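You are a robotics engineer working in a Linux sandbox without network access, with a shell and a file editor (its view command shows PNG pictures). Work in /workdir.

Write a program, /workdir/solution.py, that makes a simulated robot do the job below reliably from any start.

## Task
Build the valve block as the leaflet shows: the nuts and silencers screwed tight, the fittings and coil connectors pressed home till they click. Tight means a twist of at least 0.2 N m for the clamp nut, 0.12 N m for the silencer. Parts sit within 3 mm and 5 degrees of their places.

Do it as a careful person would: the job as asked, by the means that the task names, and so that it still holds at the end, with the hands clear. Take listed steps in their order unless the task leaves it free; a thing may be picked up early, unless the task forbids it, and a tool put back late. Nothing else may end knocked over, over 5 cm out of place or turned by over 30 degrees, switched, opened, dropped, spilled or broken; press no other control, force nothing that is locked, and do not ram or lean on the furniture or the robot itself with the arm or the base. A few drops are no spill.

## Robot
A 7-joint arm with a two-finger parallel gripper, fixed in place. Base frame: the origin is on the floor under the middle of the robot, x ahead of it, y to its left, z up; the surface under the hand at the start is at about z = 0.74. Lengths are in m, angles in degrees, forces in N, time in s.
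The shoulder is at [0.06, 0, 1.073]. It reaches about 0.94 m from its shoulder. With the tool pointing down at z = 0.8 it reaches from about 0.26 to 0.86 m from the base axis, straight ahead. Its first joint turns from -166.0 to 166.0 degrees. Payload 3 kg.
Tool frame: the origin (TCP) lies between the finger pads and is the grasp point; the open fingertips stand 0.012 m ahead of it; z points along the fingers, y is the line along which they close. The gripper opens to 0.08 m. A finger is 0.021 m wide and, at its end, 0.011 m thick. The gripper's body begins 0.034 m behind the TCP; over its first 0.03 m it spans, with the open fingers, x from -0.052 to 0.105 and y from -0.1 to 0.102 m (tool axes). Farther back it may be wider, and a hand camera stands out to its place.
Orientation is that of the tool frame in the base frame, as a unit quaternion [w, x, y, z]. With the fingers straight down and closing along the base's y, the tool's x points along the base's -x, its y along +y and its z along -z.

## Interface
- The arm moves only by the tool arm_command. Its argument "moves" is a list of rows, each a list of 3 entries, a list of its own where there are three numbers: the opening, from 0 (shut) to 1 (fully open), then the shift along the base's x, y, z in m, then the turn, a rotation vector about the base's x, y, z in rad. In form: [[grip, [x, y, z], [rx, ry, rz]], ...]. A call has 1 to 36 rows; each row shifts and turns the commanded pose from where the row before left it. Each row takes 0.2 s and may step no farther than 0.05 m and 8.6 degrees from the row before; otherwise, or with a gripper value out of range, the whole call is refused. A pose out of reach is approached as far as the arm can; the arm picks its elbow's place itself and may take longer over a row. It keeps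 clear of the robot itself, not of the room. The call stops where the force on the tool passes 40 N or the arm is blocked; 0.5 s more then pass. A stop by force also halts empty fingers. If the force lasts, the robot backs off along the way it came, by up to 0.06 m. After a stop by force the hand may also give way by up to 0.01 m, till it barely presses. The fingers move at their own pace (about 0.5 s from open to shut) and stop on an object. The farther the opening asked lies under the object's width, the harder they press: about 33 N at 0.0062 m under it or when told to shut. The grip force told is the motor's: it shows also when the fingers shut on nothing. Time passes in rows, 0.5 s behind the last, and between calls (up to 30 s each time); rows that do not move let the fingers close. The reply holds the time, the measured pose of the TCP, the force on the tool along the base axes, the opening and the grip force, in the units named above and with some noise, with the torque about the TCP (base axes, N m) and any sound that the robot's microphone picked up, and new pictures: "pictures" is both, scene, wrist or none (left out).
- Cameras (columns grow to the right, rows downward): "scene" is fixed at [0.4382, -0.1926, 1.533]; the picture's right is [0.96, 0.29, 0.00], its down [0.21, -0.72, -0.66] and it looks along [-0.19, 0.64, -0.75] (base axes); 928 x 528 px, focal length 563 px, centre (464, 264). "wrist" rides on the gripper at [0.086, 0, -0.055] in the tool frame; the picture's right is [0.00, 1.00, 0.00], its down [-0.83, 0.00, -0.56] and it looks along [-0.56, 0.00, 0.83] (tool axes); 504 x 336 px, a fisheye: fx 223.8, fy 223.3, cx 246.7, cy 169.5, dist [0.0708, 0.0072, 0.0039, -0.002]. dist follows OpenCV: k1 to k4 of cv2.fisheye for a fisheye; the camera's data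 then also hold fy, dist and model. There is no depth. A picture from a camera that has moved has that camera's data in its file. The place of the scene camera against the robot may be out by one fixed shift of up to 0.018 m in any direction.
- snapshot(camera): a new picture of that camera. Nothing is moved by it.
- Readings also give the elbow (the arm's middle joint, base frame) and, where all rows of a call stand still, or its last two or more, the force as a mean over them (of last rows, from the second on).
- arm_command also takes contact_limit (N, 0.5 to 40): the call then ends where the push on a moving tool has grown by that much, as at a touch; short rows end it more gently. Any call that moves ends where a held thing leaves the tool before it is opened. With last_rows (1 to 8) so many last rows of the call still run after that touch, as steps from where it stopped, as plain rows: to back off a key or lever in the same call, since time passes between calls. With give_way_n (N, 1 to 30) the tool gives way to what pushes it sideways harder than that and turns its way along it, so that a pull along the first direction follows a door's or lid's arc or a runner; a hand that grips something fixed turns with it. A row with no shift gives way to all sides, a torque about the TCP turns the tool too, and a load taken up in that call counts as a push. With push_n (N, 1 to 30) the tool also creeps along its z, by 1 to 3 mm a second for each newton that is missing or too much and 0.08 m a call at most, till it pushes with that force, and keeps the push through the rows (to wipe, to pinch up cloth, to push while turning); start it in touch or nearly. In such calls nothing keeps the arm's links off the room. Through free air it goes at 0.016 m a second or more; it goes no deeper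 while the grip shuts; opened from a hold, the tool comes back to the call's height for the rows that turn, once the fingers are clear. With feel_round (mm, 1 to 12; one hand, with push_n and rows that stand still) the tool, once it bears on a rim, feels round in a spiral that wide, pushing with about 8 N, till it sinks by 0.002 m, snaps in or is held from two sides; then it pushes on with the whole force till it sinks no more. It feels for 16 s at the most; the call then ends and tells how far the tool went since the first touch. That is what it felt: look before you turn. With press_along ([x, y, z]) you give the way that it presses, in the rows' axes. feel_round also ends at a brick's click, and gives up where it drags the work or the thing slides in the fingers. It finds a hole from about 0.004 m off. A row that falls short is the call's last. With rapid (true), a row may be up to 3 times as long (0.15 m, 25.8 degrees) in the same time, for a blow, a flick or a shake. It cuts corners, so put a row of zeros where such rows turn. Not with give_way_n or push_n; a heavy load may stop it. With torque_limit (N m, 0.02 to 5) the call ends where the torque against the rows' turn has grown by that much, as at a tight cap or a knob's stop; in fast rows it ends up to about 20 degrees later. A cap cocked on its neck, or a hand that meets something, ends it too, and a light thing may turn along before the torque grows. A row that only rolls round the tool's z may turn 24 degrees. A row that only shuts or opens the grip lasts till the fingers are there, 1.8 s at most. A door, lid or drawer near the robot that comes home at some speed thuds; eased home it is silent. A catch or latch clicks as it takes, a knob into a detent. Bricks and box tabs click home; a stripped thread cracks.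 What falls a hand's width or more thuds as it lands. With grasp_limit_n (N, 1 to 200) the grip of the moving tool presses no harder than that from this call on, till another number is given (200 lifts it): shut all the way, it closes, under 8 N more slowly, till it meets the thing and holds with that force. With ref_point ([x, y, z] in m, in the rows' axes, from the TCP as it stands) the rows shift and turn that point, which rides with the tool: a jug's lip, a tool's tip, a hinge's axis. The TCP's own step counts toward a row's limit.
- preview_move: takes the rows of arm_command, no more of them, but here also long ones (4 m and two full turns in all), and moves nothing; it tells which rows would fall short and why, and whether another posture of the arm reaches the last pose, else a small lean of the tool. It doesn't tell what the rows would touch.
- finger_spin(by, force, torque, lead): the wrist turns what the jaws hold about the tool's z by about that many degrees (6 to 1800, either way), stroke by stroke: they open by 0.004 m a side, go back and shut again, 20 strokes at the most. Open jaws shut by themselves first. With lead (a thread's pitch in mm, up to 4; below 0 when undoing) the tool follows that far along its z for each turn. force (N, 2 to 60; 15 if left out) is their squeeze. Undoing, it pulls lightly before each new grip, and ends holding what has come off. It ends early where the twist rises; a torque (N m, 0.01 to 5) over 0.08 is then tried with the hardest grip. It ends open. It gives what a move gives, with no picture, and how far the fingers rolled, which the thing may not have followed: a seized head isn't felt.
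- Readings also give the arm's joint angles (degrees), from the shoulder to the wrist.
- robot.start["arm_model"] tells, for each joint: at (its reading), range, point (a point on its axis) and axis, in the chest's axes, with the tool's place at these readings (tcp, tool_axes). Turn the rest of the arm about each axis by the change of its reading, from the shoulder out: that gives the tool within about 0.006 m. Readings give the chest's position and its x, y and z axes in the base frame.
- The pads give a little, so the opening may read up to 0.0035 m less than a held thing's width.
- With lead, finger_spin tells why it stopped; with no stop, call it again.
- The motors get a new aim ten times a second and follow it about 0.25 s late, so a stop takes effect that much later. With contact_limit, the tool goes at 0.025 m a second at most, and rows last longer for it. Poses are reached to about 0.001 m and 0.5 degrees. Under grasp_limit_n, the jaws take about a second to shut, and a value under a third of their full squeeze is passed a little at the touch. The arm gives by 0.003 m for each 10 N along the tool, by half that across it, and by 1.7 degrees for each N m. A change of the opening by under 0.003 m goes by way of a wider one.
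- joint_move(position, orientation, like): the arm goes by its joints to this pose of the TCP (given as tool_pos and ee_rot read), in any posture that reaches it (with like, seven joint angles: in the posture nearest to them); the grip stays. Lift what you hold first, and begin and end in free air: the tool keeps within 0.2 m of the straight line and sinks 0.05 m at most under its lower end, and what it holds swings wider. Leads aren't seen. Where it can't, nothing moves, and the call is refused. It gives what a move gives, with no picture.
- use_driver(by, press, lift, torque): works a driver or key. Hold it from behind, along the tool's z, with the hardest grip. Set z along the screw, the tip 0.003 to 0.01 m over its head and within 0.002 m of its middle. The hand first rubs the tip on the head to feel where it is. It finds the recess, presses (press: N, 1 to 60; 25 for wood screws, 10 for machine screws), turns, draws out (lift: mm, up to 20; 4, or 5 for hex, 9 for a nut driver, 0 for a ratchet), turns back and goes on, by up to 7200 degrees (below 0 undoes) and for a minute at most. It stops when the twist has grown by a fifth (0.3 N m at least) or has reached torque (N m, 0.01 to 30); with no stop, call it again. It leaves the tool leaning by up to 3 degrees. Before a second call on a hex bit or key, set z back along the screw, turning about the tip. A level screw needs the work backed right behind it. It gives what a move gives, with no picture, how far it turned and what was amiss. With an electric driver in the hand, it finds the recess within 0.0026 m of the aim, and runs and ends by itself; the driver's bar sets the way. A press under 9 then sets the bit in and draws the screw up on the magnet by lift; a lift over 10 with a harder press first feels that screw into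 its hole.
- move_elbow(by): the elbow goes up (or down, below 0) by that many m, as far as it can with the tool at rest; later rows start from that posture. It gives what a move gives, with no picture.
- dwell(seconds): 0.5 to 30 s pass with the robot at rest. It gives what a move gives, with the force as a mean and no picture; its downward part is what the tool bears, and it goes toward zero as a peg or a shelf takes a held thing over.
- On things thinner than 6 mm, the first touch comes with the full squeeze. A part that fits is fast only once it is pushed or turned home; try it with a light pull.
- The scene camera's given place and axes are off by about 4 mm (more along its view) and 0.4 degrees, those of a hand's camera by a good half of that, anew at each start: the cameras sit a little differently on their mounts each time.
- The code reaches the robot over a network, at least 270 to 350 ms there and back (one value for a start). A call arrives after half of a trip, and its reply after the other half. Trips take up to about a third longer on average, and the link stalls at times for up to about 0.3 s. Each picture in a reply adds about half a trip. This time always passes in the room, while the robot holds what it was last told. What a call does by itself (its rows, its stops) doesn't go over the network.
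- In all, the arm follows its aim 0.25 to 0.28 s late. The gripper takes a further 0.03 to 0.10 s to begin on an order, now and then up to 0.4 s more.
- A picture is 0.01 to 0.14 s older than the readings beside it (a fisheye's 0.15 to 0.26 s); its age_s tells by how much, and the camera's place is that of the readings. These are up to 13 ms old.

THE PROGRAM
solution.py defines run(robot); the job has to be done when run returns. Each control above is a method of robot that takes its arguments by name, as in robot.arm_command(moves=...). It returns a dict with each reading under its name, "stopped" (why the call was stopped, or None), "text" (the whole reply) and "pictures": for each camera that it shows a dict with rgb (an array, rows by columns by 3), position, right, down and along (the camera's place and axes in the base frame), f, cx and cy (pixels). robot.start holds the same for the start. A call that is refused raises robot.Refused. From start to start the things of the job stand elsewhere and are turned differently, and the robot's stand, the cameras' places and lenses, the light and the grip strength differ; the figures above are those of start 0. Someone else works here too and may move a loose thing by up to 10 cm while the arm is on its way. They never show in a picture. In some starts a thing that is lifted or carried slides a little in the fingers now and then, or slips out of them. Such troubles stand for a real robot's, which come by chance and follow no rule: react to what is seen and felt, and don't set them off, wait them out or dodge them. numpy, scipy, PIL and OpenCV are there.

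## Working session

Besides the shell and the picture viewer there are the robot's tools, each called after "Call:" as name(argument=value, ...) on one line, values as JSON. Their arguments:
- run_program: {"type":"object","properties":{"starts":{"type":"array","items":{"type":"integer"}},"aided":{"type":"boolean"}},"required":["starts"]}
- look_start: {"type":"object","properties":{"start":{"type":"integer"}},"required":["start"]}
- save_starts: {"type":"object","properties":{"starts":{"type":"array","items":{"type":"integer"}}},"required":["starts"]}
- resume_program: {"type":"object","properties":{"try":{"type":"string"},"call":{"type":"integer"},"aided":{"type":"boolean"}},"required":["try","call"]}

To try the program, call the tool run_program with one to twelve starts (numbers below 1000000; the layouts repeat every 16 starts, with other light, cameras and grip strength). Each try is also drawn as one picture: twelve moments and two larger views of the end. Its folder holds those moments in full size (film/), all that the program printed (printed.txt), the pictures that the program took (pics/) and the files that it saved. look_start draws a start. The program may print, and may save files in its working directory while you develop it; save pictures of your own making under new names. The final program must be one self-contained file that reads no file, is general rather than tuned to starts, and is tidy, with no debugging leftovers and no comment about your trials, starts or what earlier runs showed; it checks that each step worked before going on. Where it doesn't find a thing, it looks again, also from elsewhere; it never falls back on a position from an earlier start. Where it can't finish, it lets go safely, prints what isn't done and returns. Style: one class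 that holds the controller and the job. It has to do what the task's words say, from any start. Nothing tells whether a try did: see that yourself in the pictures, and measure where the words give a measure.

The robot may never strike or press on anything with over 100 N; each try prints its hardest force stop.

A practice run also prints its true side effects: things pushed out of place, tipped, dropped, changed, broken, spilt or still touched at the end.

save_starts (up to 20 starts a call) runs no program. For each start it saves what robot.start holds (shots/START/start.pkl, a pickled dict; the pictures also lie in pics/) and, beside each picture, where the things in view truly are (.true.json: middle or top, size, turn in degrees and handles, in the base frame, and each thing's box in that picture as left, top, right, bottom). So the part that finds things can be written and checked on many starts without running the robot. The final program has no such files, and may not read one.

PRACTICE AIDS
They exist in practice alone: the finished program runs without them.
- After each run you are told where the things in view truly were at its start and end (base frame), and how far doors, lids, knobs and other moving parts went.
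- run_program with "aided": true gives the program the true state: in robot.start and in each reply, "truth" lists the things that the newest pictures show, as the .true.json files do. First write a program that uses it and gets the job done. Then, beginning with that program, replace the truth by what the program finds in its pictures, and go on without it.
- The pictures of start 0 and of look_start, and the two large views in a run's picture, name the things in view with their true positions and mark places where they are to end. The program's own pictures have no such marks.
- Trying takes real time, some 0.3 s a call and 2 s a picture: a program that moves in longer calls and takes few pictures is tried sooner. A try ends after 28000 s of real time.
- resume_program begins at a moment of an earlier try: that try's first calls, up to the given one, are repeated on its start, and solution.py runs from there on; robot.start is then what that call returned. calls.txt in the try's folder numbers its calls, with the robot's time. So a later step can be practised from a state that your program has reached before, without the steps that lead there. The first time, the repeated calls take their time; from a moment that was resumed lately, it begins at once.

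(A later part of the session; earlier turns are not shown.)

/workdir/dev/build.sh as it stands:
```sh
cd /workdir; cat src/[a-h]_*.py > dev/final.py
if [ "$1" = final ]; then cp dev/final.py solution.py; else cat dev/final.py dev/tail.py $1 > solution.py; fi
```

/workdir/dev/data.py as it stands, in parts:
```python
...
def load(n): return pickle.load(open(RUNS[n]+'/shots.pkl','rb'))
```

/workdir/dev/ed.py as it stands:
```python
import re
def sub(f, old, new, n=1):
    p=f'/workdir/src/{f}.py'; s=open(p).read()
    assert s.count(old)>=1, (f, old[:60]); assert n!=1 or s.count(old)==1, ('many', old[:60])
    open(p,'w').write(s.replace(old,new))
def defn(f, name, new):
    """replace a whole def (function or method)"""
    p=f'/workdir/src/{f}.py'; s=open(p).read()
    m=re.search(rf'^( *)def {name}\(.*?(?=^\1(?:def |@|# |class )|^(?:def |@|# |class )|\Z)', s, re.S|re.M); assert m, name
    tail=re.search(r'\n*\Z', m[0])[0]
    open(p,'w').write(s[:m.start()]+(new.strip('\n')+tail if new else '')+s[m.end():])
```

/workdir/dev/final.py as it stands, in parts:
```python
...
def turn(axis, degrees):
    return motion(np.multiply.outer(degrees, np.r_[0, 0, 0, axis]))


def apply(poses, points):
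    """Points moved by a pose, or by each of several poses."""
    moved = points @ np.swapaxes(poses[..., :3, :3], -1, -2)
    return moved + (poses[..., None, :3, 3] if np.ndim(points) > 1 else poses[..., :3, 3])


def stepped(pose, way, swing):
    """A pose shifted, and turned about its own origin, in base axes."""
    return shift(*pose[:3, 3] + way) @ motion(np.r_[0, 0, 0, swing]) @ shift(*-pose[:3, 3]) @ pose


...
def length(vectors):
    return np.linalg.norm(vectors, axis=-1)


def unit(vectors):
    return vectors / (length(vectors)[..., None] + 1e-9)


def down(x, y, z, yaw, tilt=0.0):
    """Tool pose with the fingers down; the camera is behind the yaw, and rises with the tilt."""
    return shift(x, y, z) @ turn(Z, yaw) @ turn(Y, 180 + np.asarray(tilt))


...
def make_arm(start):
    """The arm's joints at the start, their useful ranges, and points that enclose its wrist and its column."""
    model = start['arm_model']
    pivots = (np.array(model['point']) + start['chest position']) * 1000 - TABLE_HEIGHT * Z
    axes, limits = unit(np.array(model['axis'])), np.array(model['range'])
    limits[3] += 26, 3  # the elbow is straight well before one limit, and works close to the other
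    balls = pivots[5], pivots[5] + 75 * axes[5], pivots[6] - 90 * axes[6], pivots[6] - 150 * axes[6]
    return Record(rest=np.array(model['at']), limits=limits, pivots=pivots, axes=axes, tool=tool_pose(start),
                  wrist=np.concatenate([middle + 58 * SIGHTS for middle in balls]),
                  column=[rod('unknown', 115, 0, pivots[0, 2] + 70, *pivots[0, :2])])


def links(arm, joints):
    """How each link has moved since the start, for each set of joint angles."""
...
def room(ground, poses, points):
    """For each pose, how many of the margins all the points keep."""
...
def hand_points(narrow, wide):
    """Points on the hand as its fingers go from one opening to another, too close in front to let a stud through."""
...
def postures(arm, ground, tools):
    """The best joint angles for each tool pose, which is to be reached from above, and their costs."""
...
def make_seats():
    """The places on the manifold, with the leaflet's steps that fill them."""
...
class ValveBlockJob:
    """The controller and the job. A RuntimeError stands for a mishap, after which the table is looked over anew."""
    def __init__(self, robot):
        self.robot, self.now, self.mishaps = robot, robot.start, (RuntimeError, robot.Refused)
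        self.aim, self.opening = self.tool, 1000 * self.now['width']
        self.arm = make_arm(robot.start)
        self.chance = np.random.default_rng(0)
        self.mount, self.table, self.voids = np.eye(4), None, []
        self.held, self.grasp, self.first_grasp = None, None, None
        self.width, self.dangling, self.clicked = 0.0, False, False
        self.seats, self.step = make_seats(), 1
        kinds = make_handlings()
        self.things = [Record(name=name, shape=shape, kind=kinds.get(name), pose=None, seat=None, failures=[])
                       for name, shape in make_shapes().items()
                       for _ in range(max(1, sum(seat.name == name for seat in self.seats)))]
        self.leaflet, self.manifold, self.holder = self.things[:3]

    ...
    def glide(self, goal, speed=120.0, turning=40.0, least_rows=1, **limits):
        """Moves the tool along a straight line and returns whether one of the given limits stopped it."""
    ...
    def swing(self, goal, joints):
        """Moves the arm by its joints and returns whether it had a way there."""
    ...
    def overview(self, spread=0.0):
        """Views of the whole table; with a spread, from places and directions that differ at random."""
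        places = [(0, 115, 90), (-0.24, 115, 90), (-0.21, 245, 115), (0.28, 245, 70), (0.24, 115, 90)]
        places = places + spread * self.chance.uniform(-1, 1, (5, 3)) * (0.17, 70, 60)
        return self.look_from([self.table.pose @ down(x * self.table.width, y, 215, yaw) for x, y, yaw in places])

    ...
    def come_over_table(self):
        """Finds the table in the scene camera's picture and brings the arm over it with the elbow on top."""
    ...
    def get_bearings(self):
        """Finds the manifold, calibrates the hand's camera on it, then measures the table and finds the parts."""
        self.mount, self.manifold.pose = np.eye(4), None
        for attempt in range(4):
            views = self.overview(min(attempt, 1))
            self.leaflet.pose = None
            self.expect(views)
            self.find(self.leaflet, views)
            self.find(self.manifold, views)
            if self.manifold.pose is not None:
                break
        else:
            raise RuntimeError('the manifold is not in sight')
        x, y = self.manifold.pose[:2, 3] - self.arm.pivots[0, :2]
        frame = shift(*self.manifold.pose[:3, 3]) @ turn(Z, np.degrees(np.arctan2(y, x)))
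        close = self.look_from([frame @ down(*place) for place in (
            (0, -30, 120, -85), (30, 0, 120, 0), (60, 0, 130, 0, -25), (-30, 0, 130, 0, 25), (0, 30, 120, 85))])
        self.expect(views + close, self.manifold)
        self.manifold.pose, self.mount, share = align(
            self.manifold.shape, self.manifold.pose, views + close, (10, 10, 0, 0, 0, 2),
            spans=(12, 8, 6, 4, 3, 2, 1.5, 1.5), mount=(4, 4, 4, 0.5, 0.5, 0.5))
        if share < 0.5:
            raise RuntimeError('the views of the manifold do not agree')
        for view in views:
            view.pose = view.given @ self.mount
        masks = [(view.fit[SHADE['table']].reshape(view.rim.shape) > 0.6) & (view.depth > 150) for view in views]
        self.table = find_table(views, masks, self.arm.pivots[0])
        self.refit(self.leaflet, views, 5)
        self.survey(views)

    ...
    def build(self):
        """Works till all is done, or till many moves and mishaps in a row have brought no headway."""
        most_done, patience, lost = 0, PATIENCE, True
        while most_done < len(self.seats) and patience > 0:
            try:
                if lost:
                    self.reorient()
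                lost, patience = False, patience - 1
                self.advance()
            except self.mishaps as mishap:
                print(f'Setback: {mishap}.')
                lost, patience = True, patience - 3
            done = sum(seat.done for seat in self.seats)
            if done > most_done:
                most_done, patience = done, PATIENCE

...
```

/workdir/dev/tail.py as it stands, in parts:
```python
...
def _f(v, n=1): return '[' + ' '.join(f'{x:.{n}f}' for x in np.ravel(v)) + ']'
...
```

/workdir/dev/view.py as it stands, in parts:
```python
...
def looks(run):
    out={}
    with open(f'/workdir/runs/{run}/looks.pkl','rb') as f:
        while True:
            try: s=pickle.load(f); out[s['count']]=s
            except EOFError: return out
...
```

```bash
cd /workdir; n=$(grep -n 'inspect fitting \[167.9' runs/024_start185/log.txt | head -1 | cut -d: -f1); sed -n "$((n-3)),$((n+330))p" runs/024_start185/log.txt | grep -v -e settle -e '^ *[a-z ]* \[' -e '>plan' -e refit -e survey | cut -c1-150 | awk '/inspect|MISHAP|plan|pick|insert|park/ || c-->0 {print; if (/>inspect/) c=9}' | head -120; ls runs | grep -e 'start9$' -e start185 -e start169 -e start201
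```

```text
 <plan plan fitting cost 13.9 seats True w14/30 at [164.5 -99.4 28.9] lean 20v yaw -241.8 cpu 15.1
<choose plan fitting cost 13.9 seats True w14/30 at [164.5 -99.4 28.9] lean 20v yaw -241.8 cpu 27.5
>move plan fitting cost 13.9 seats True w14/30 at [164.5 -99.4 28.9] lean 20v yaw -241.8
 >inspect fitting [167.9 -105.7 -0.0] lean 0^ yaw -226.8  30.000
  #205 472s arm_c 2x [0.0 0.0 26.1] r0 g21  -> [-18.9 -33.5 100.0] lean 2v yaw -179.9 F[-0.1 -0.3 -0.2] Tz0.02 w20.9 g0  
  #206 472s joint   -> [-18.9 -33.5 100.0] lean 2v yaw -179.9 F[-0.1 -0.3 -0.2] Tz0.02 w20.9 g0  
  #207 475s arm_c 3x [0.0 0.0 50.0] r0 g21  -> [-18.4 -33.7 150.0] lean 2v yaw -179.9 F[0.5 0.0 -0.8] Tz0.01 w20.9 g0  
  #208 475s joint   -> [-18.4 -33.7 150.0] lean 2v yaw -179.9 F[0.5 0.0 -0.8] Tz0.01 w20.9 g0  
  #209 478s arm_c 3x [0.0 0.0 60.0] r0 g21  -> [-18.0 -33.9 210.5] lean 2v yaw -179.9 F[0.7 -0.5 0.3] Tz0.01 w20.9 g0  
  #210 478s joint   -> [-18.0 -33.9 210.5] lean 2v yaw -179.9 F[0.7 -0.5 0.3] Tz0.01 w20.9 g0  
  MISHAP the arm finds no way
 <inspect  fitting [167.9 -105.7 -0.0] lean 0^ yaw -226.8 cpu 5.8
<move  plan fitting cost 13.9 seats True w14/30 at [164.5 -99.4 28.9] lean 20v yaw -241.8 cpu 5.8
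#211 480s arm_c 4x [0.0 0.0 20.0] r0 g21  -> [-18.5 -33.8 229.4] lean 2v yaw -179.9 F[0.3 -0.6 -1.2] Tz-0.01 w20.9 g0  
#212 484s joint   -> [2.6 -18.8 230.4] lean 0v yaw -265.9 F[0.4 0.7 0.0] Tz-0.02 w20.9 g0  
#213 485s arm_c 1x [0.0 0.0 -15.0] r0 g21  -> [2.0 -19.7 215.1] lean 0v yaw -265.8 F[0.2 -0.6 0.4] Tz0.00 w20.9 g0  
 <plan plan fitting cost inf seats False cpu 11.2
 <plan plan fitting cost 21.9 seats True w14/30 at [163.6 -99.8 28.9] lean 20v yaw -237.7 cpu 15.1
<choose plan fitting cost 21.9 seats True w14/30 at [163.6 -99.8 28.9] lean 20v yaw -237.7 cpu 26.3
>move plan fitting cost 21.9 seats True w14/30 at [163.6 -99.8 28.9] lean 20v yaw -237.7
 >inspect fitting [167.4 -105.8 -0.0] lean 0^ yaw -207.7  30.000
  #223 497s joint   -> [169.5 3.0 215.1] lean 0v yaw -263.6 F[0.8 0.1 -0.4] Tz-0.01 w20.9 g0  
  #224 530s arm_c 3x [0.0 0.0 50.0] r0 g21  -> [169.6 2.3 264.8] lean 0v yaw -263.5 F[-0.3 0.2 -0.6] Tz-0.02 w20.9 g0  
  #225 530s joint   -> [169.6 2.3 264.8] lean 0v yaw -263.5 F[-0.3 0.2 -0.6] Tz-0.02 w20.9 g0  
  #226 532s arm_c 3x [0.0 0.0 60.0] r0 g21  -> [168.9 2.7 324.6] lean 0v yaw -263.5 F[0.6 0.2 0.5] Tz0.00 w20.9 g0  
  #227 532s joint   -> [168.9 2.7 324.6] lean 0v yaw -263.5 F[0.6 0.2 0.5] Tz0.00 w20.9 g0  
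  MISHAP the arm finds no way
 <inspect  fitting [167.4 -105.8 -0.0] lean 0^ yaw -207.7 cpu 2.7
<move  plan fitting cost 21.9 seats True w14/30 at [163.6 -99.8 28.9] lean 20v yaw -237.7 cpu 2.7
#228 534s arm_c 4x [0.0 0.0 20.0] r0 g21  -> [169.5 3.4 345.0] lean 0v yaw -263.5 F[-0.5 -0.3 0.8] Tz0.01 w20.9 g0  
#229 536s joint   -> [22.1 -15.4 345.3] lean 0v yaw 87.3 F[0.4 1.2 0.6] Tz0.00 w20.9 g0  
#230 539s arm_c 9x [0.0 0.0 -130.0] r0 g21  -> [23.4 -15.2 214.9] lean 0v yaw 87.3 F[-0.2 -0.1 -1.2] Tz0.02 w20.9 g0  
#231 look
 <plan plan fitting cost inf seats False cpu 8.7
 <plan plan fitting cost 29.0 seats True w14/30 at [165.6 -102.8 28.4] lean 20v yaw -238.5 cpu 27.2
<choose plan fitting cost 29.0 seats True w14/30 at [165.6 -102.8 28.4] lean 20v yaw -238.5 cpu 35.9
>move plan fitting cost 29.0 seats True w14/30 at [165.6 -102.8 28.4] lean 20v yaw -238.5
 >inspect fitting [167.3 -105.5 -0.0] lean 0^ yaw -268.5  30.000
  #238 549s joint   -> [191.1 150.4 214.7] lean 0v yaw 73.7 F[0.7 0.1 -0.3] Tz0.03 w20.9 g0  
  #239 583s arm_c 3x [0.0 0.0 50.0] r0 g21  -> [191.3 150.3 265.5] lean 0v yaw 73.7 F[-0.1 0.1 -0.2] Tz-0.01 w20.9 g0  
  #240 583s joint   -> [191.3 150.3 265.5] lean 0v yaw 73.7 F[-0.1 0.1 -0.2] Tz-0.01 w20.9 g0  
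  #241 585s arm_c 3x [0.0 0.0 60.0] r0 g21  -> [191.4 149.6 325.4] lean 0v yaw 73.7 F[0.1 0.5 -0.2] Tz0.03 w20.9 g0  
  #242 585s joint   -> [191.4 149.6 325.4] lean 0v yaw 73.7 F[0.1 0.5 -0.2] Tz0.03 w20.9 g0  
  MISHAP the arm finds no way
 <inspect  fitting [167.3 -105.5 -0.0] lean 0^ yaw -268.5 cpu 3.4
<move  plan fitting cost 29.0 seats True w14/30 at [165.6 -102.8 28.4] lean 20v yaw -238.5 cpu 3.4
#243 587s arm_c 4x [0.0 0.0 20.0] r0 g21  -> [191.0 150.1 344.8] lean 0v yaw 73.7 F[-0.6 -0.4 -0.7] Tz0.00 w20.9 g0  
#244 590s joint   -> [-7.9 15.3 344.6] lean 0v yaw 72.9 F[-0.8 -0.4 -0.2] Tz0.00 w20.9 g0  
#245 593s arm_c 9x [0.0 0.0 -130.0] r0 g21  -> [-7.2 15.4 215.2] lean 0v yaw 72.9 F[0.9 -0.3 0.1] Tz-0.02 w20.9 g0  
#246 look
 <plan plan fitting cost inf seats False cpu 8.8
 <plan plan fitting cost 23.2 seats True w14/30 at [168.3 -106.5 32.6] lean 30v yaw -232.2 cpu 14.4
<choose plan fitting cost 23.2 seats True w14/30 at [168.3 -106.5 32.6] lean 30v yaw -232.2 cpu 23.2
>move plan fitting cost 23.2 seats True w14/30 at [168.3 -106.5 32.6] lean 30v yaw -232.2
 >inspect fitting [167.8 -105.9 -0.0] lean 0^ yaw -97.2  30.000
  #255 637s joint   -> [168.7 -106.6 214.6] lean 30v yaw -232.0 F[0.1 0.4 1.3] Tz-0.01 w20.9 g0  
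  #256 639s arm_c 8x [0.0 0.0 -115.0] r0 g30  -> [168.8 -107.1 99.0] lean 30v yaw -232.1 F[0.5 0.2 -0.5] Tz0.01 w30.1 g0  
  #257 look
    identify q0.63 seen1.24 [168.8 -99.9 5.5] lean 14^ yaw -229.6
  #258 643s joint   -> [126.4 -56.6 100.3] lean 40v yaw -229.7 F[-0.8 -0.4 1.5] Tz-0.01 w30.1 g0  
  #259 644s arm_c 1x [0.0 0.0 -7.4] r0 g30  -> [126.6 -56.5 92.9] lean 40v yaw -229.7 F[-0.2 0.2 -0.4] Tz0.03 w30.1 g0  
  #260 look
  #261 648s arm_c 1x [0.0 0.0 17.4] r0 g30  -> [126.6 -57.0 110.3] lean 40v yaw -229.7 F[-0.4 1.0 -0.3] Tz-0.01 w30.1 g0  
  #262 648s joint   -> [126.6 -57.0 110.3] lean 40v yaw -229.7 F[-0.4 1.0 -0.3] Tz-0.01 w30.1 g0  
  MISHAP the arm finds no way
 <inspect  fitting [167.8 -105.9 -0.0] lean 0^ yaw -97.2 cpu 4.2
<move  plan fitting cost 23.2 seats True w14/30 at [168.3 -106.5 32.6] lean 30v yaw -232.2 cpu 4.2
 <plan plan fitting cost inf seats False cpu 8.4
 <plan plan fitting cost 38.7 seats True w14/30 at [168.0 -106.6 32.6] lean 30v yaw -234.3 cpu 34.4
<choose plan fitting cost 38.7 seats True w14/30 at [168.0 -106.6 32.6] lean 30v yaw -234.3 cpu 42.8
>move plan fitting cost 38.7 seats True w14/30 at [168.0 -106.6 32.6] lean 30v yaw -234.3
 >inspect fitting [167.5 -105.9 -0.0] lean 0^ yaw -189.3  30.000
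  #279 703s joint   -> [167.2 -106.0 215.3] lean 30v yaw -234.3 F[0.1 -0.3 -0.6] Tz-0.01 w30.1 g0  
  #280 705s arm_c 8x [0.0 0.0 -115.0] r0 g30  -> [167.6 -107.2 100.2] lean 30v yaw -234.4 F[-0.5 0.5 0.6] Tz-0.01 w30.1 g0  
  #281 look
    identify q0.61 seen1.26 [167.1 -106.0 -0.0] lean 0^ yaw -203.6
 <inspect  fitting [167.1 -106.0 -0.0] lean 0^ yaw -203.6 cpu 0.8
 <plan plan fitting cost 38.7 seats True w14/30 at [167.6 -106.6 32.6] lean 30v yaw -233.6 cpu 33.4
 >pick plan fitting cost 38.7 seats True w14/30 at [167.6 -106.6 32.6] lean 30v yaw -233.6
  #282 737s arm_c 3x [0.0 0.0 50.0] r0 g30  -> [167.7 -106.8 150.3] lean 30v yaw -234.4 F[0.8 0.7 0.2] Tz0.00 w30.1 g0  
  #283 738s joint   -> [166.6 -106.2 150.0] lean 30v yaw -233.7 F[0.0 -0.5 0.2] Tz0.03 w30.1 g0  
  #284 740s arm_c 6x [0.0 0.0 -87.4] r0 g30  -> [167.3 -106.2 62.4] lean 30v yaw -233.7 F[-0.4 0.3 0.4] Tz0.05 w30.1 g0  
  #285 look
  #286 743s arm_c 2x [0.1 -0.1 -6.0] r0 g30  -> [167.1 -106.3 57.6] lean 30v yaw -233.7 F[-0.7 0.2 0.8] Tz-0.03 w30.1 g0  
 >insert
<move  plan fitting cost 38.7 seats True w14/30 at [167.9 -106.6 32.6] lean 30v yaw -234.3 cpu 37.8
<plan plan clamp bar cost 20.5 seats False w16/32 at [-12.7 115.8 25.2] lean 0v yaw -180.8 cpu 0.8
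>move plan clamp bar cost 20.5 seats False w16/32 at [-12.7 115.8 25.2] lean 0v yaw -180.8
 >inspect clamp bar [-12.7 115.8 11.2] lean 0^ yaw -0.8  32.000
  #302 773s arm_c 1x [0.0 0.0 20.4] r0 g21  -> [55.3 -33.7 100.5] lean 29v yaw -210.0 F[0.7 -0.9 -0.6] Tz-0.01 w21.3 g0  
  #303 775s joint   -> [-12.2 115.7 99.9] lean 0v yaw -180.9 F[0.4 0.4 0.0] Tz0.00 w21.3 g0  
  #304 776s arm_c 1x [0.0 0.0 0.0] r0 g32  -> [-12.4 115.7 100.0] lean 0v yaw -181.0 F[0.3 0.5 -0.7] Tz0.01 w31.5 g0  mean force: [0.18, 0.08, -0.24]
017_start9
022_start9
023_start185
024_start185
025_start185
```

```bash
cd /workdir; cat > dev/folded.py <<'EOF'
import glob, pickle, numpy as np
for f in sorted(glob.glob('/workdir/runs/0[2-9]*/looks.pkl')):
    if f.split('/')[3][:3] < '023': continue
    with open(f, 'rb') as h:
        while True:
            try: s = pickle.load(h)
            except EOFError: break
            q = np.array(s['q'])
            if abs(q[2]) > 45 or q[1] < -45: print(f.split('/')[3], s['count'], q.round(0), s['tool'][:3, 3].round(0), 'lean', np.degrees(np.arccos(-s['tool'][2, 2].clip(-1, 1))).round(0), 'held', s['held'])
EOF
python3 dev/folded.py; grep -e MISHAP -e '^>move' runs/025_start185/log.txt | cut -c1-150 | head -30
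```

```text
023_start185 119 [ -41.  -32.   93.  169.   75.   33. -113.] [310. 143.  83.] lean 0.0 held None
023_start185 254 [-50. -88.  69. 167.  69.  93. -38.] [337.  67. 216.] lean 0.0 held None
024_start185 119 [ -41.  -32.   92.  168.   74.   33. -113.] [311. 143.  83.] lean 0.0 held None
025_start185 120 [ -41.  -32.   92.  168.   75.   34. -113.] [311. 142.  83.] lean 0.0 held None
025_start185 631 [-43. -86.  68. 168.  68.  91. -44.] [324.  87. 215.] lean 0.0 held None
025_start187 698 [-56. -24. 128. 143.  86.  23. -96.] [264. 431.  99.] lean 20.0 held None
>move plan silencer cost 0.6 seats True w24/40 at [278.9 160.3 26.0] lean 0v yaw -233.0
>move plan silencer cost 7.3 seats True w24/40 at [290.7 292.7 26.8] lean 10v yaw -215.8
>move plan fitting cost 0.6 seats True w14/30 at [-73.9 187.8 26.5] lean 0v yaw -191.0
>move plan fitting cost 1.1 seats True w14/30 at [35.6 206.9 26.5] lean 0v yaw -132.8
>move plan fitting cost 14.6 seats True w14/30 at [168.5 -105.5 32.6] lean 30v yaw -240.5
>move plan clamp bar cost 20.5 seats False w16/32 at [-12.8 116.1 25.2] lean 0v yaw -180.8
>move plan green valve cost 0.6 seats True w21/37 at [-113.9 217.6 40.6] lean 0v yaw -203.4
>move plan blanking block cost 1.9 seats True w56/72 at [-257.9 230.7 22.1] lean 0v yaw -229.1
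>move plan red valve cost 3.9 seats True w21/37 at [-196.1 -70.9 40.6] lean 0v yaw 39.3
>move plan blue valve cost 17.8 seats False w21/37 at [-302.7 158.1 40.6] lean 0v yaw -183.4
>move plan blue valve cost 0.3 seats True w21/37 at [-207.1 149.0 40.6] lean 0v yaw -269.6
  MISHAP the blue valve slipped out of the fingers
>move plan blue valve cost 0.3 seats True w21/37 at [-203.0 146.0 40.6] lean 0v yaw -263.4
>move plan clamp bar cost 4.9 seats True w16/32 at [181.7 144.8 15.4] lean 0v yaw 30.4
>move plan nut cost 1.6 seats True w27/43 at [103.2 168.5 15.1] lean 0v yaw -193.2
>move plan nut cost 2.8 seats True w27/43 at [182.2 211.4 15.1] lean 0v yaw -257.1
>move plan connector cost 1.5 seats True w22/38 at [-7.4 171.2 19.1] lean 0v yaw -198.0
>move plan connector cost 1.6 seats True w22/38 at [-298.6 33.6 19.1] lean 0v yaw -180.9
>move plan connector cost 2.3 seats True w22/38 at [-223.0 10.9 19.1] lean 0v yaw -32.4
  MISHAP the connector slipped out of the fingers
>move plan connector cost 30.1 seats False w22/38 at [-259.5 -43.1 17.3] lean 20v yaw -123.1
>move plan connector cost 1.9 seats True w22/38 at [-251.4 -1.9 19.1] lean 0v yaw -179.6
```

```bash
cd /workdir/dev; export OMP_NUM_THREADS=1; cat > t1.py <<'EOF'
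import pickle, numpy as np
from final import *
st = pickle.load(open('/workdir/runs/033_start313/start.pkl', 'rb')); arm = make_arm(st)
pairs = [([10.6,-13.9,0.0,153.1,-0.1,40.6,29.7],[-44.0,-89.6,69.5,166.0,70.0,94.4,-31.8]),
 ([21.4,-23.1,1.2,156.5,0.3,46.5,41.4],[-40.8,-93.5,66.0,160.2,68.4,101.2,-23.3]),
 ([39.4,-30.6,5.3,152.8,3.0,57.8,61.4],[-40.7,-93.4,59.9,146.7,65.9,108.9,-11.5]),
 ([10.6,-13.9,0.0,153.1,-0.1,40.6,29.7],[-43,-86,68,168,68,91,-44]),
 ([10.6,-13.9,0.0,153.1,-0.1,40.6,29.7],[-50,-88,69,167,69,93,-38]),
 ([39.4,-30.6,5.3,152.8,3.0,57.8,61.4],[-41,-32,92,168,75,34,-113])]
for a, b in pairs:
    mv = links(arm, np.linspace(a, b, 21)); P = (mv[:, 6] @ arm.tool)[:, :3, 3]
    d = unit(P[-1] - P[0]); t = ((P - P[0]) @ d).clip(0, length(P[-1] - P[0]))
    print('dev', length(P - P[0] - t[:, None] * d).max().round(), 'devpar', length(P - np.linspace(P[0], P[-1], 21)).max().round(), 'zmin', P[:, 2].min().round(), P[[0, -1], 2].round(), 'elbow', apply(mv[-1, 3], arm.pivots[3]).round(), 'wrist', apply(mv[-1, 5], arm.pivots[5]).round())
print(arm.pivots.round())
EOF
python3 t1.py
```

```text
dev 99.0 devpar 107.0 zmin 215.0 [216. 215.] elbow [-114.  275.  364.] wrist [253. 146. 422.]
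dev 94.0 devpar 103.0 zmin 245.0 [245. 245.] elbow [-131.  264.  347.] wrist [241. 194. 452.]
dev 110.0 devpar 113.0 zmin 304.0 [304. 305.] elbow [-135.  261.  355.] wrist [225. 271. 512.]
dev 91.0 devpar 97.0 zmin 213.0 [216. 213.] elbow [-117.  269.  386.] wrist [249. 131. 421.]
dev 98.0 devpar 102.0 zmin 213.0 [216. 213.] elbow [-84. 290. 373.] wrist [266. 117. 421.]
dev 39.0 devpar 54.0 zmin 85.0 [304.  85.] elbow [-14. 173. 599.] wrist [231. 173. 292.]
[[  60.   -0.  333.]
 [  60.   -0.  333.]
 [  25. -153.  607.]
 [  31.  -82.  648.]
 [  84.  275.  492.]
 [  84.  275.  492.]
 [  98.  362.  385.]]
```

```bash
cd /workdir; cat > dev/probe_ref.py <<'EOF'

def run(robot):
    global _job
    _job = j = ValveBlockJob(robot)
    j.come_over_table()
    ground = j.ground(); rng = np.random.default_rng(1)
    home = j.table.pose @ down(0, 150, 230, 90); hq = postures(j.arm, ground, home[None])[0][0]
    j.swing(home, hq)
    out = open('ref.txt', 'w'); n = 0
    while n < 110:
        r, b = rng.uniform(170, 330), np.radians(rng.uniform(20, 55))
        tool = down(60 + r * np.cos(b), r * np.sin(b), rng.uniform(150, 230), rng.uniform(0, 360), 0) @ turn(Z, 0)
        tool = stepped(tool, np.zeros(3), rng.choice([0, 0, 10, 20, 30, 40]) * unit(np.r_[rng.normal(size=2), 0]))
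        q, c = postures(j.arm, ground, tool[None])
        if c[0] == np.inf or room(ground, tool[None], hand_points(80, 80))[0] < 2 or (c[0] < 3 and rng.random() < 0.85): continue
        n += 1
        try:
            ok = j.swing(tool, q[0]); got = j.joints
            back = j.swing(home, hq) if ok else None
            if ok and not back: j.glide(home); j.swing(home, hq)
        except RuntimeError as e:
            print('stop', e, file=out); j.glide(home); j.swing(home, hq); continue
        print(int(ok), back, f'{c[0]:.1f}', _f(q[0], 0), _f(got - q[0], 0) if ok else '', _f(tool[:3, 3], 0), file=out, flush=True)
EOF
sh dev/build.sh dev/probe_ref.py
```

```text
(no output)
```

Call:
run_program(starts=[313], aided=true)

```text
start 313: the program ran to its end; ended at 525 s after 168 calls; force stops 0; side effects: none; picture: runs/034_start313/film.png
truly, at the start (base frame, m): solenoid valve middle [0.5, 0.583, 0.763], turned 177.0 degrees; solenoid valve middle [0.542, 0.384, 0.763], turned -114.0 degrees; blanking block middle [0.572, 0.521, 0.753], turned 41.0 degrees; solenoid valve middle [0.283, 0.471, 0.763], turned 129.0 degrees; clamp bar middle [0.456, 0.276, 0.757], turned -91.0 degrees; clamp nut middle [0.551, 0.081, 0.748], turned -152.0 degrees; clamp nut middle [0.508, 0.16, 0.748], turned 161.0 degrees; silencer middle [0.5, -0.014, 0.763], turned 34.0 degrees; silencer middle [0.632, -0.028, 0.763], turned -116.0 degrees; push-in fitting middle [0.546, 0.228, 0.756], turned 67.0 degrees; push-in fitting middle [0.234, 0.097, 0.756], turned 4.0 degrees; push-in fitting middle [0.529, 0.337, 0.756], turned -32.0 degrees; coil connector middle [0.375, 0.562, 0.753], turned -92.0 degrees; coil connector middle [0.511, 0.271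, 0.753], turned -17.0 degrees; coil connector middle [0.351, 0.487, 0.753], turned -33.0 degrees; valve manifold middle [0.34, 0.265, 0.78], turned -90.0 degrees
truly, at the end (base frame, m): solenoid valve middle [0.5, 0.583, 0.763], turned 177.0 degrees; solenoid valve middle [0.542, 0.384, 0.763], turned -114.0 degrees; blanking block middle [0.572, 0.521, 0.753], turned 41.0 degrees; solenoid valve middle [0.283, 0.471, 0.763], turned 129.0 degrees; clamp bar middle [0.456, 0.276, 0.757], turned -91.0 degrees; clamp nut middle [0.551, 0.081, 0.748], turned -152.0 degrees; clamp nut middle [0.508, 0.16, 0.748], turned 161.0 degrees; silencer middle [0.5, -0.014, 0.763], turned 34.0 degrees; silencer middle [0.632, -0.028, 0.763], turned -116.0 degrees; push-in fitting middle [0.546, 0.228, 0.756], turned 67.0 degrees; push-in fitting middle [0.234, 0.097, 0.756], turned 4.0 degrees; push-in fitting middle [0.529, 0.337, 0.756], turned -32.0 degrees; coil connector middle [0.375, 0.562, 0.753], turned -92.0 degrees; coil connector middle [0.511, 0.271, 0.753], turned -17.0 degrees; coil connector middle [0.351, 0.487, 0.753], turned -33.0 degrees; valve manifold middle [0.34, 0.265, 0.78], turned -90.0 degrees
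```

```bash
cd /workdir; sort runs/034_start313/ref.txt | cut -c1-110
```

```text
0 None 10.0 [-20 -54 66 168 70 61 110]  [311 194 184]
0 None 10.0 [-34 -93 69 166 70 97 55]  [303 144 219]
0 None 10.1 [-13 -63 76 168 70 67 111]  [264 217 163]
0 None 10.3 [-16 -92 69 171 70 96 -44]  [249 180 207]
0 None 10.4 [-11 -92 69 170 70 95 -133]  [232 200 208]
0 None 10.5 [-19 -94 69 168 70 98 89]  [257 190 216]
0 None 8.3 [-20 -75 73 166 70 79 -147]  [281 199 188]
0 None 8.3 [-24 -67 75 167 70 71 1]  [301 176 171]
0 None 8.4 [-4 -70 73 169 70 74 -35]  [227 234 174]
0 None 8.5 [-10 -64 75 170 70 67 -54]  [256 211 161]
0 None 8.5 [-29 -65 75 168 70 68 50]  [314 150 165]
0 None 8.5 [-32 -62 76 168 70 65 -135]  [323 137 158]
0 None 8.5 [-34 -66 74 169 70 69 -13]  [324 121 166]
0 None 8.5 [-37 -67 75 166 70 71 -187]  [335 126 172]
0 None 8.6 [-18 -66 75 168 70 69 69]  [283 195 167]
0 None 8.6 [-25 -60 75 170 70 63 -62]  [304 152 153]
0 None 8.6 [-27 -64 74 170 70 67 -33]  [307 141 161]
0 None 8.6 [-36 -81 82 168 70 82 -98]  [310 98 157]
0 None 8.6 [-38 -77 73 166 70 81 -187]  [330 120 191]
0 None 8.6 [-8 -63 75 168 70 67 -119]  [245 228 161]
0 None 8.6 [-8 -75 73 169 70 68 -101]  [275 220 198]
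0 None 8.6 [-9 -61 76 168 70 64 -140]  [250 226 156]
0 None 8.7 [-10 -76 72 168 70 80 -187]  [245 222 187]
0 None 8.7 [-41 -87 70 162 70 93 84]  [334 141 220]
0 None 8.8 [-11 -73 72 171 70 76 -45]  [255 192 176]
0 None 8.8 [-25 -78 72 168 70 82 80]  [294 162 191]
0 None 8.8 [-36 -72 73 170 70 75 25]  [321 99 176]
0 None 8.8 [-9 -68 74 169 70 71 85]  [248 218 170]
0 None 8.9 [-13 -66 79 171 70 59 12]  [290 182 162]
0 None 8.9 [-20 -60 74 172 70 63 -71]  [288 159 152]
0 None 8.9 [-33 -74 73 170 70 77 -174]  [316 117 180]
0 None 8.9 [-40 -80 70 168 70 94 -174]  [297 115 189]
0 None 9.0 [-13 -65 74 171 70 68 -134]  [266 190 162]
0 None 9.0 [-29 -58 54 171 70 87 55]  [278 166 205]
0 None 9.0 [-7 -67 66 170 70 79 66]  [224 223 184]
0 None 9.0 [-7 -79 81 170 70 76 55]  [250 195 164]
0 None 9.0 [0 -68 81 170 70 51 87]  [267 244 182]
0 None 9.0 [2 -75 82 171 70 59 -104]  [259 227 181]
0 None 9.1 [-12 -81 71 167 70 85 101]  [248 220 198]
0 None 9.1 [-25 -81 71 170 70 84 65]  [291 149 191]
0 None 9.1 [-26 -89 86 163 70 78 67]  [323 162 175]
0 None 9.1 [-4 -80 71 170 70 84 70]  [222 224 191]
0 None 9.2 [-18 -79 71 171 70 82 -137]  [273 165 186]
0 None 9.2 [-27 -83 71 170 70 86 -110]  [292 139 194]
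0 None 9.3 [-21 -59 71 171 70 53 -185]  [330 149 180]
0 None 9.3 [-24 -53 65 169 70 59 -193]  [325 159 179]
0 None 9.3 [-28 -82 69 171 70 76 -132]  [328 125 218]
0 None 9.3 [-4 -84 71 171 70 88 -66]  [219 215 196]
0 None 9.4 [-10 -86 70 170 70 89 1]  [238 203 199]
0 None 9.4 [-23 -62 76 167 70 66 -198]  [299 187 160]
0 None 9.5 [-15 -83 71 171 70 87 -159]  [260 180 194]
0 None 9.6 [-28 -64 85 171 70 47 -192]  [345 108 158]
0 None 9.7 [-12 -91 74 168 70 103 1]  [205 202 183]
0 None 9.8 [-10 -91 70 170 70 94 -54]  [232 205 207]
0 None 9.8 [-30 -87 70 171 70 90 22]  [295 120 199]
1 True 0.1 [31 -14 0 152 8 72 -58] [1 0 -1 0 -0 0 0] [305 172 211]
1 True 0.3 [25 -13 0 151 2 81 49] [-0 -0 0 0 0 -0 -0] [294 115 211]
1 True 0.3 [52 -19 0 153 3 66 35] [-3 -0 3 0 1 -0 -1] [250 259 229]
1 True 0.4 [28 -5 0 151 -5 74 -149] [5 -0 -5 0 -0 0 0] [308 117 167]
1 True 0.5 [58 -11 0 159 -15 50 27] [-4 -0 4 0 1 -0 -0] [249 257 156]
1 True 0.6 [11 -16 0 160 30 69 -9] [2 -0 -2 0 -0 -0 0] [303 129 187]
1 True 0.8 [13 -19 0 162 31 58 15] [2 0 -2 -0 -1 -0 0] [337 130 191]
1 True 0.9 [53 -28 0 161 -1 77 95] [-2 -0 2 0 1 -0 -1] [202 186 224]
1 True 1.0 [14 -24 0 163 19 66 33] [-0 0 0 0 0 -0 -0] [293 111 196]
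1 True 1.1 [50 -14 0 156 -5 57 105] [-4 -0 4 0 1 -0 -1] [275 236 181]
1 True 1.2 [34 -32 0 168 0 44 -53] [1 -0 -1 0 -0 0 0] [322 180 221]
1 True 1.2 [47 -21 0 165 -41 62 -49] [1 0 -1 0 -0 0 0] [312 134 188]
1 True 1.5 [36 -30 0 169 0 40 -37] [1 -0 -1 -0 -1 -0 0] [316 183 202]
1 True 1.5 [51 -23 0 167 -2 46 78] [-3 -0 4 0 2 -0 -2] [249 228 174]
1 True 1.6 [48 -23 0 169 5 64 -83] [2 -0 -2 0 -1 -0 1] [190 163 159]
1 True 1.6 [62 -18 0 163 -20 61 -193] [1 -0 -1 0 -0 0 0] [223 208 171]
1 True 1.7 [25 -34 0 169 0 45 -131] [-1 0 1 0 1 0 -0] [339 131 219]
1 True 1.7 [41 -20 0 167 -34 38 -165] [1 0 -2 -0 -1 1 0] [326 191 172]
1 True 1.8 [54 -24 0 170 -4 53 1] [-2 -0 2 0 1 -0 -1] [208 192 156]
1 True 1.9 [29 -31 0 170 -0 41 88] [-2 -0 2 0 2 -0 -1] [333 150 205]
1 True 2.0 [59 -39 0 170 -23 83 -145] [0 -0 0 0 -0 -0 0] [214 112 229]
1 True 2.1 [57 -34 0 170 -5 64 -190] [1 0 -1 -0 -1 0 1] [196 188 200]
1 True 2.2 [31 -34 0 171 24 66 -185] [2 -0 -2 0 -1 -0 1] [221 169 201]
1 True 2.3 [24 -29 0 172 10 45 -179] [2 -0 -3 0 -2 -0 2] [307 127 178]
1 True 3.9 [28 -35 0 171 -0 44 -203] [3 -0 -3 -0 -3 0 2] [325 143 214]
1 True 3.9 [39 -33 0 169 11 50 114] [-3 -0 3 -0 2 0 -2] [270 197 207]
1 True 4.4 [65 -23 -30 171 -22 31 -37] [-2 0 2 0 2 -0 -2] [291 207 155]
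1 True 4.5 [50 -37 -30 170 -39 43 -3] [-2 1 2 0 2 -1 -1] [353 125 212]
1 True 4.6 [68 -24 -30 171 -23 32 -100] [-2 0 2 0 1 -0 -1] [280 217 157]
1 True 4.7 [72 -28 -30 171 -30 66 -159] [-2 0 2 0 1 -0 -1] [234 121 158]
1 True 4.8 [17 -47 30 171 32 64 65] [1 0 -1 0 -1 -0 1] [236 191 224]
1 True 4.8 [24 -25 30 167 10 55 106] [-1 -0 1 0 0 0 0] [234 191 165]
1 True 4.8 [24 -27 30 168 11 45 105] [0 0 -1 0 -0 -0 0] [261 217 174]
1 True 4.9 [22 -37 30 171 35 37 58] [1 0 -1 0 -1 -0 0] [289 234 216]
1 True 4.9 [56 -27 -30 171 -23 34 -187] [1 -0 -2 0 -1 0 1] [320 166 167]
1 True 4.9 [9 -34 30 169 -22 39 102] [-1 -0 1 -0 1 -0 -1] [359 140 222]
1 True 5.0 [-27 -34 30 170 60 70 11] [2 1 -2 0 -1 -1 0] [321 105 200]
1 True 5.0 [7 -25 30 171 29 42 -190] [3 1 -4 0 -3 -1 2] [292 159 151]
1 True 5.1 [30 -31 30 171 24 39 100] [0 -0 -0 0 -1 -0 0] [241 244 182]
1 True 5.1 [67 -20 -30 167 -1 34 -198] [1 -0 -1 0 -1 -0 1] [295 224 161]
1 True 5.2 [54 -41 -30 171 -39 47 -102] [-2 1 2 0 2 -1 -1] [337 136 220]
1 True 5.2 [77 -40 -30 171 -26 48 -192] [-0 0 0 -0 0 0 -0] [236 233 211]
1 True 5.3 [45 -27 -30 170 -23 36 -196] [0 -0 -1 0 -1 -0 1] [353 113 175]
1 True 5.3 [51 -26 -30 165 -29 48 -201] [1 -0 -1 0 -1 0 1] [357 112 187]
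1 True 5.3 [7 -46 30 171 51 74 83] [-1 -0 1 -0 0 1 -0] [221 205 223]
1 True 5.5 [-2 -37 30 171 40 61 104] [0 0 -1 0 -0 -0 0] [277 145 190]
1 True 5.5 [64 -34 -30 171 -49 51 -133] [-2 0 2 0 1 -1 -1] [314 147 188]
1 True 6.1 [27 -43 30 171 24 61 110] [-0 0 0 -0 0 0 -0] [211 202 209]
1 True 6.2 [25 -27 30 170 23 36 112] [-0 -0 0 0 0 -0 -0] [264 238 176]
1 True 6.2 [63 -33 -30 169 -24 43 -203] [0 -0 -1 0 -1 0 1] [305 192 199]
1 True 6.5 [75 -34 -30 171 -49 52 43] [-3 1 4 0 2 -1 -2] [282 191 189]
1 True 6.7 [80 -26 -30 171 97 -10 -165] [2 -1 -2 2 -7 -1 7] [319 193 180]
1 True 8.5 [-2 -44 70 169 70 41 -33] [2 3 -2 0 -3 -3 1] [270 249 162]
1 True 9.0 [-50 -81 74 170 70 114 -120] [-1 -2 1 -0 1 2 -1] [240 108 165]
1 True 9.2 [-55 -90 77 165 70 133 -39] [2 7 -1 1 -1 -6 3] [219 138 177]
```

```bash
cd /workdir/dev; export OMP_NUM_THREADS=1; cp -r ../src bak/src_032; python3 - <<'EOF'
from ed import *
sub('f_arm', "    limits[3] += 26, 3  #", "    limits[1, 0] += 43  # the upper arm is never swung far back\n    limits[3] += 26, 3  #")
sub('h_job', "self.seats, self.step = make_seats(), 1", "self.seats, self.step, self.setbacks = make_seats(), 1, 0")
sub('h_job', "views = self.overview(min(attempt, 1))", "views = self.overview(min(attempt + 0.3 * self.setbacks, 1))")
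sub('h_job', "                lost, patience = True, patience - 3\n", "                lost, patience, self.setbacks = True, patience - 3, self.setbacks + 1\n")
EOF
sh build.sh; cat p1.py | head -70
```

```text
import sys,pickle,time; sys.path.insert(0,'/workdir/dev')
from final import *
import final
W={**pickle.load(open('x0.pkl','rb')),**pickle.load(open('x1.pkl','rb'))}
SH=make_shapes(); final.make_shapes=lambda:SH
class Sim(ValveBlockJob):
    def where(s,P): return (inv(s.manifold.pose)@P)[:3,3].round().astype(int).tolist()
    def glide(s,goal,*a,**k): s.aim=goal; s.now=dict(s.now,**{'joint angles':solve(s.arm,goal[None],s.joints)[0][0]}); return False
    def swing(s,goal,j): s.aim=goal; s.now=dict(s.now,**{'joint angles':j}); s.log.append(f'^{goal[2,3]:.0f}'); return True
    tool=property(lambda s:s.aim if hasattr(s,'aim') else tool_pose(s.now))
    def look(s): return None
    def refit(s,*a): return True
    def refit_held(s,v,**k): pass
    def refit_manifold(s,v): pass
    def check_seated(s,*a): pass
    def inspect(s,part,tool,opening): s.go(tool, max(100 - tool[2, 3], 60), opening)
    def grip(s,o): s.opening=o; s.now=dict(s.now,width=(o or s.width)/1000)
    def press_home(s,t): s.log.append(f'put l{np.degrees(np.arccos(-t[2,2].clip(-1,1))):.0f} r{room(s.ground(),t[None],releasing_hand(s.width))[0]}'); return True
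    def pick(s,p):
        t=p.start@p.approach; s.log.append(f'\n  {p.part.name} {s.where(p.start)} c{p.cost:.1f} w{p.width:.0f}+{p.opening-p.width:.0f} l{np.degrees(np.arccos(-t[2,2].clip(-1,1))):.0f} r{room(s.ground(p.part),t[None],hand_points(round(p.width),round(p.opening)))[0]}'+('' if p.seats else ' PARK')+f' q{postures(s.arm,s.ground(),t[None])[0][0][2:6].round()}'); s.worst.append((round(p.cost),p.part.name,'' if p.seats else 'PARK')); super().pick(p)
    def choose_place(s):
        r=super().choose_place(); t=r[0]@s.grasp; s.log.append(f'release l{np.degrees(np.arccos(-t[2,2].clip(-1,1))):.0f} tip{length(spin(r[0],r[2])):.0f} sp{r[1]}'); return r
    def topple(s): s.toppled=True
    def park(s):
        part=s.held; s.toppled=False; super().park()
        s.log.append(f'parked {s.where(part.pose)} {part.pose[2,2]:.1f}')
    def push(s,*a,**k): pass
    def screw(s,seat):
        st,span=s.screwing_arc(seat,seat.part.kind.widths[0]); s.go(st,30); s.glide(st@turn(Z,span*0)); s.log.append(f'span {span}'); seat.done=True
for n in eval(sys.argv[1]):
    j=Sim(Record(Refused=KeyError,start=pickle.load(open(f'../shots/{n}/start.pkl','rb')))); j.table,th=W[n]; j.log=[]; j.worst=[]; t0=time.time()
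    for nm,P,q in th:
        t=[t for t in j.things if t.name==nm and t.pose is None][0]
        t.pose=P
    g=j.table.pose@down(0,115,215,90); j.swing(g,postures(j.arm,j.ground(),g[None])[0][0])
    try:
        for k in range(60):
            if all(s.done for s in j.seats): break
            j.advance()
    except RuntimeError as e: j.log.append(f'FAIL {e}'); j.worst.append((99,str(e)))
    print(n,f'{time.time()-t0:.0f}s',*(j.log if len(sys.argv)>2 else [[w for w in j.worst if w[0]>7],'maxz',max(int(x[1:]) for x in j.log[2:] if x[0]=='^')]),flush=True)
```

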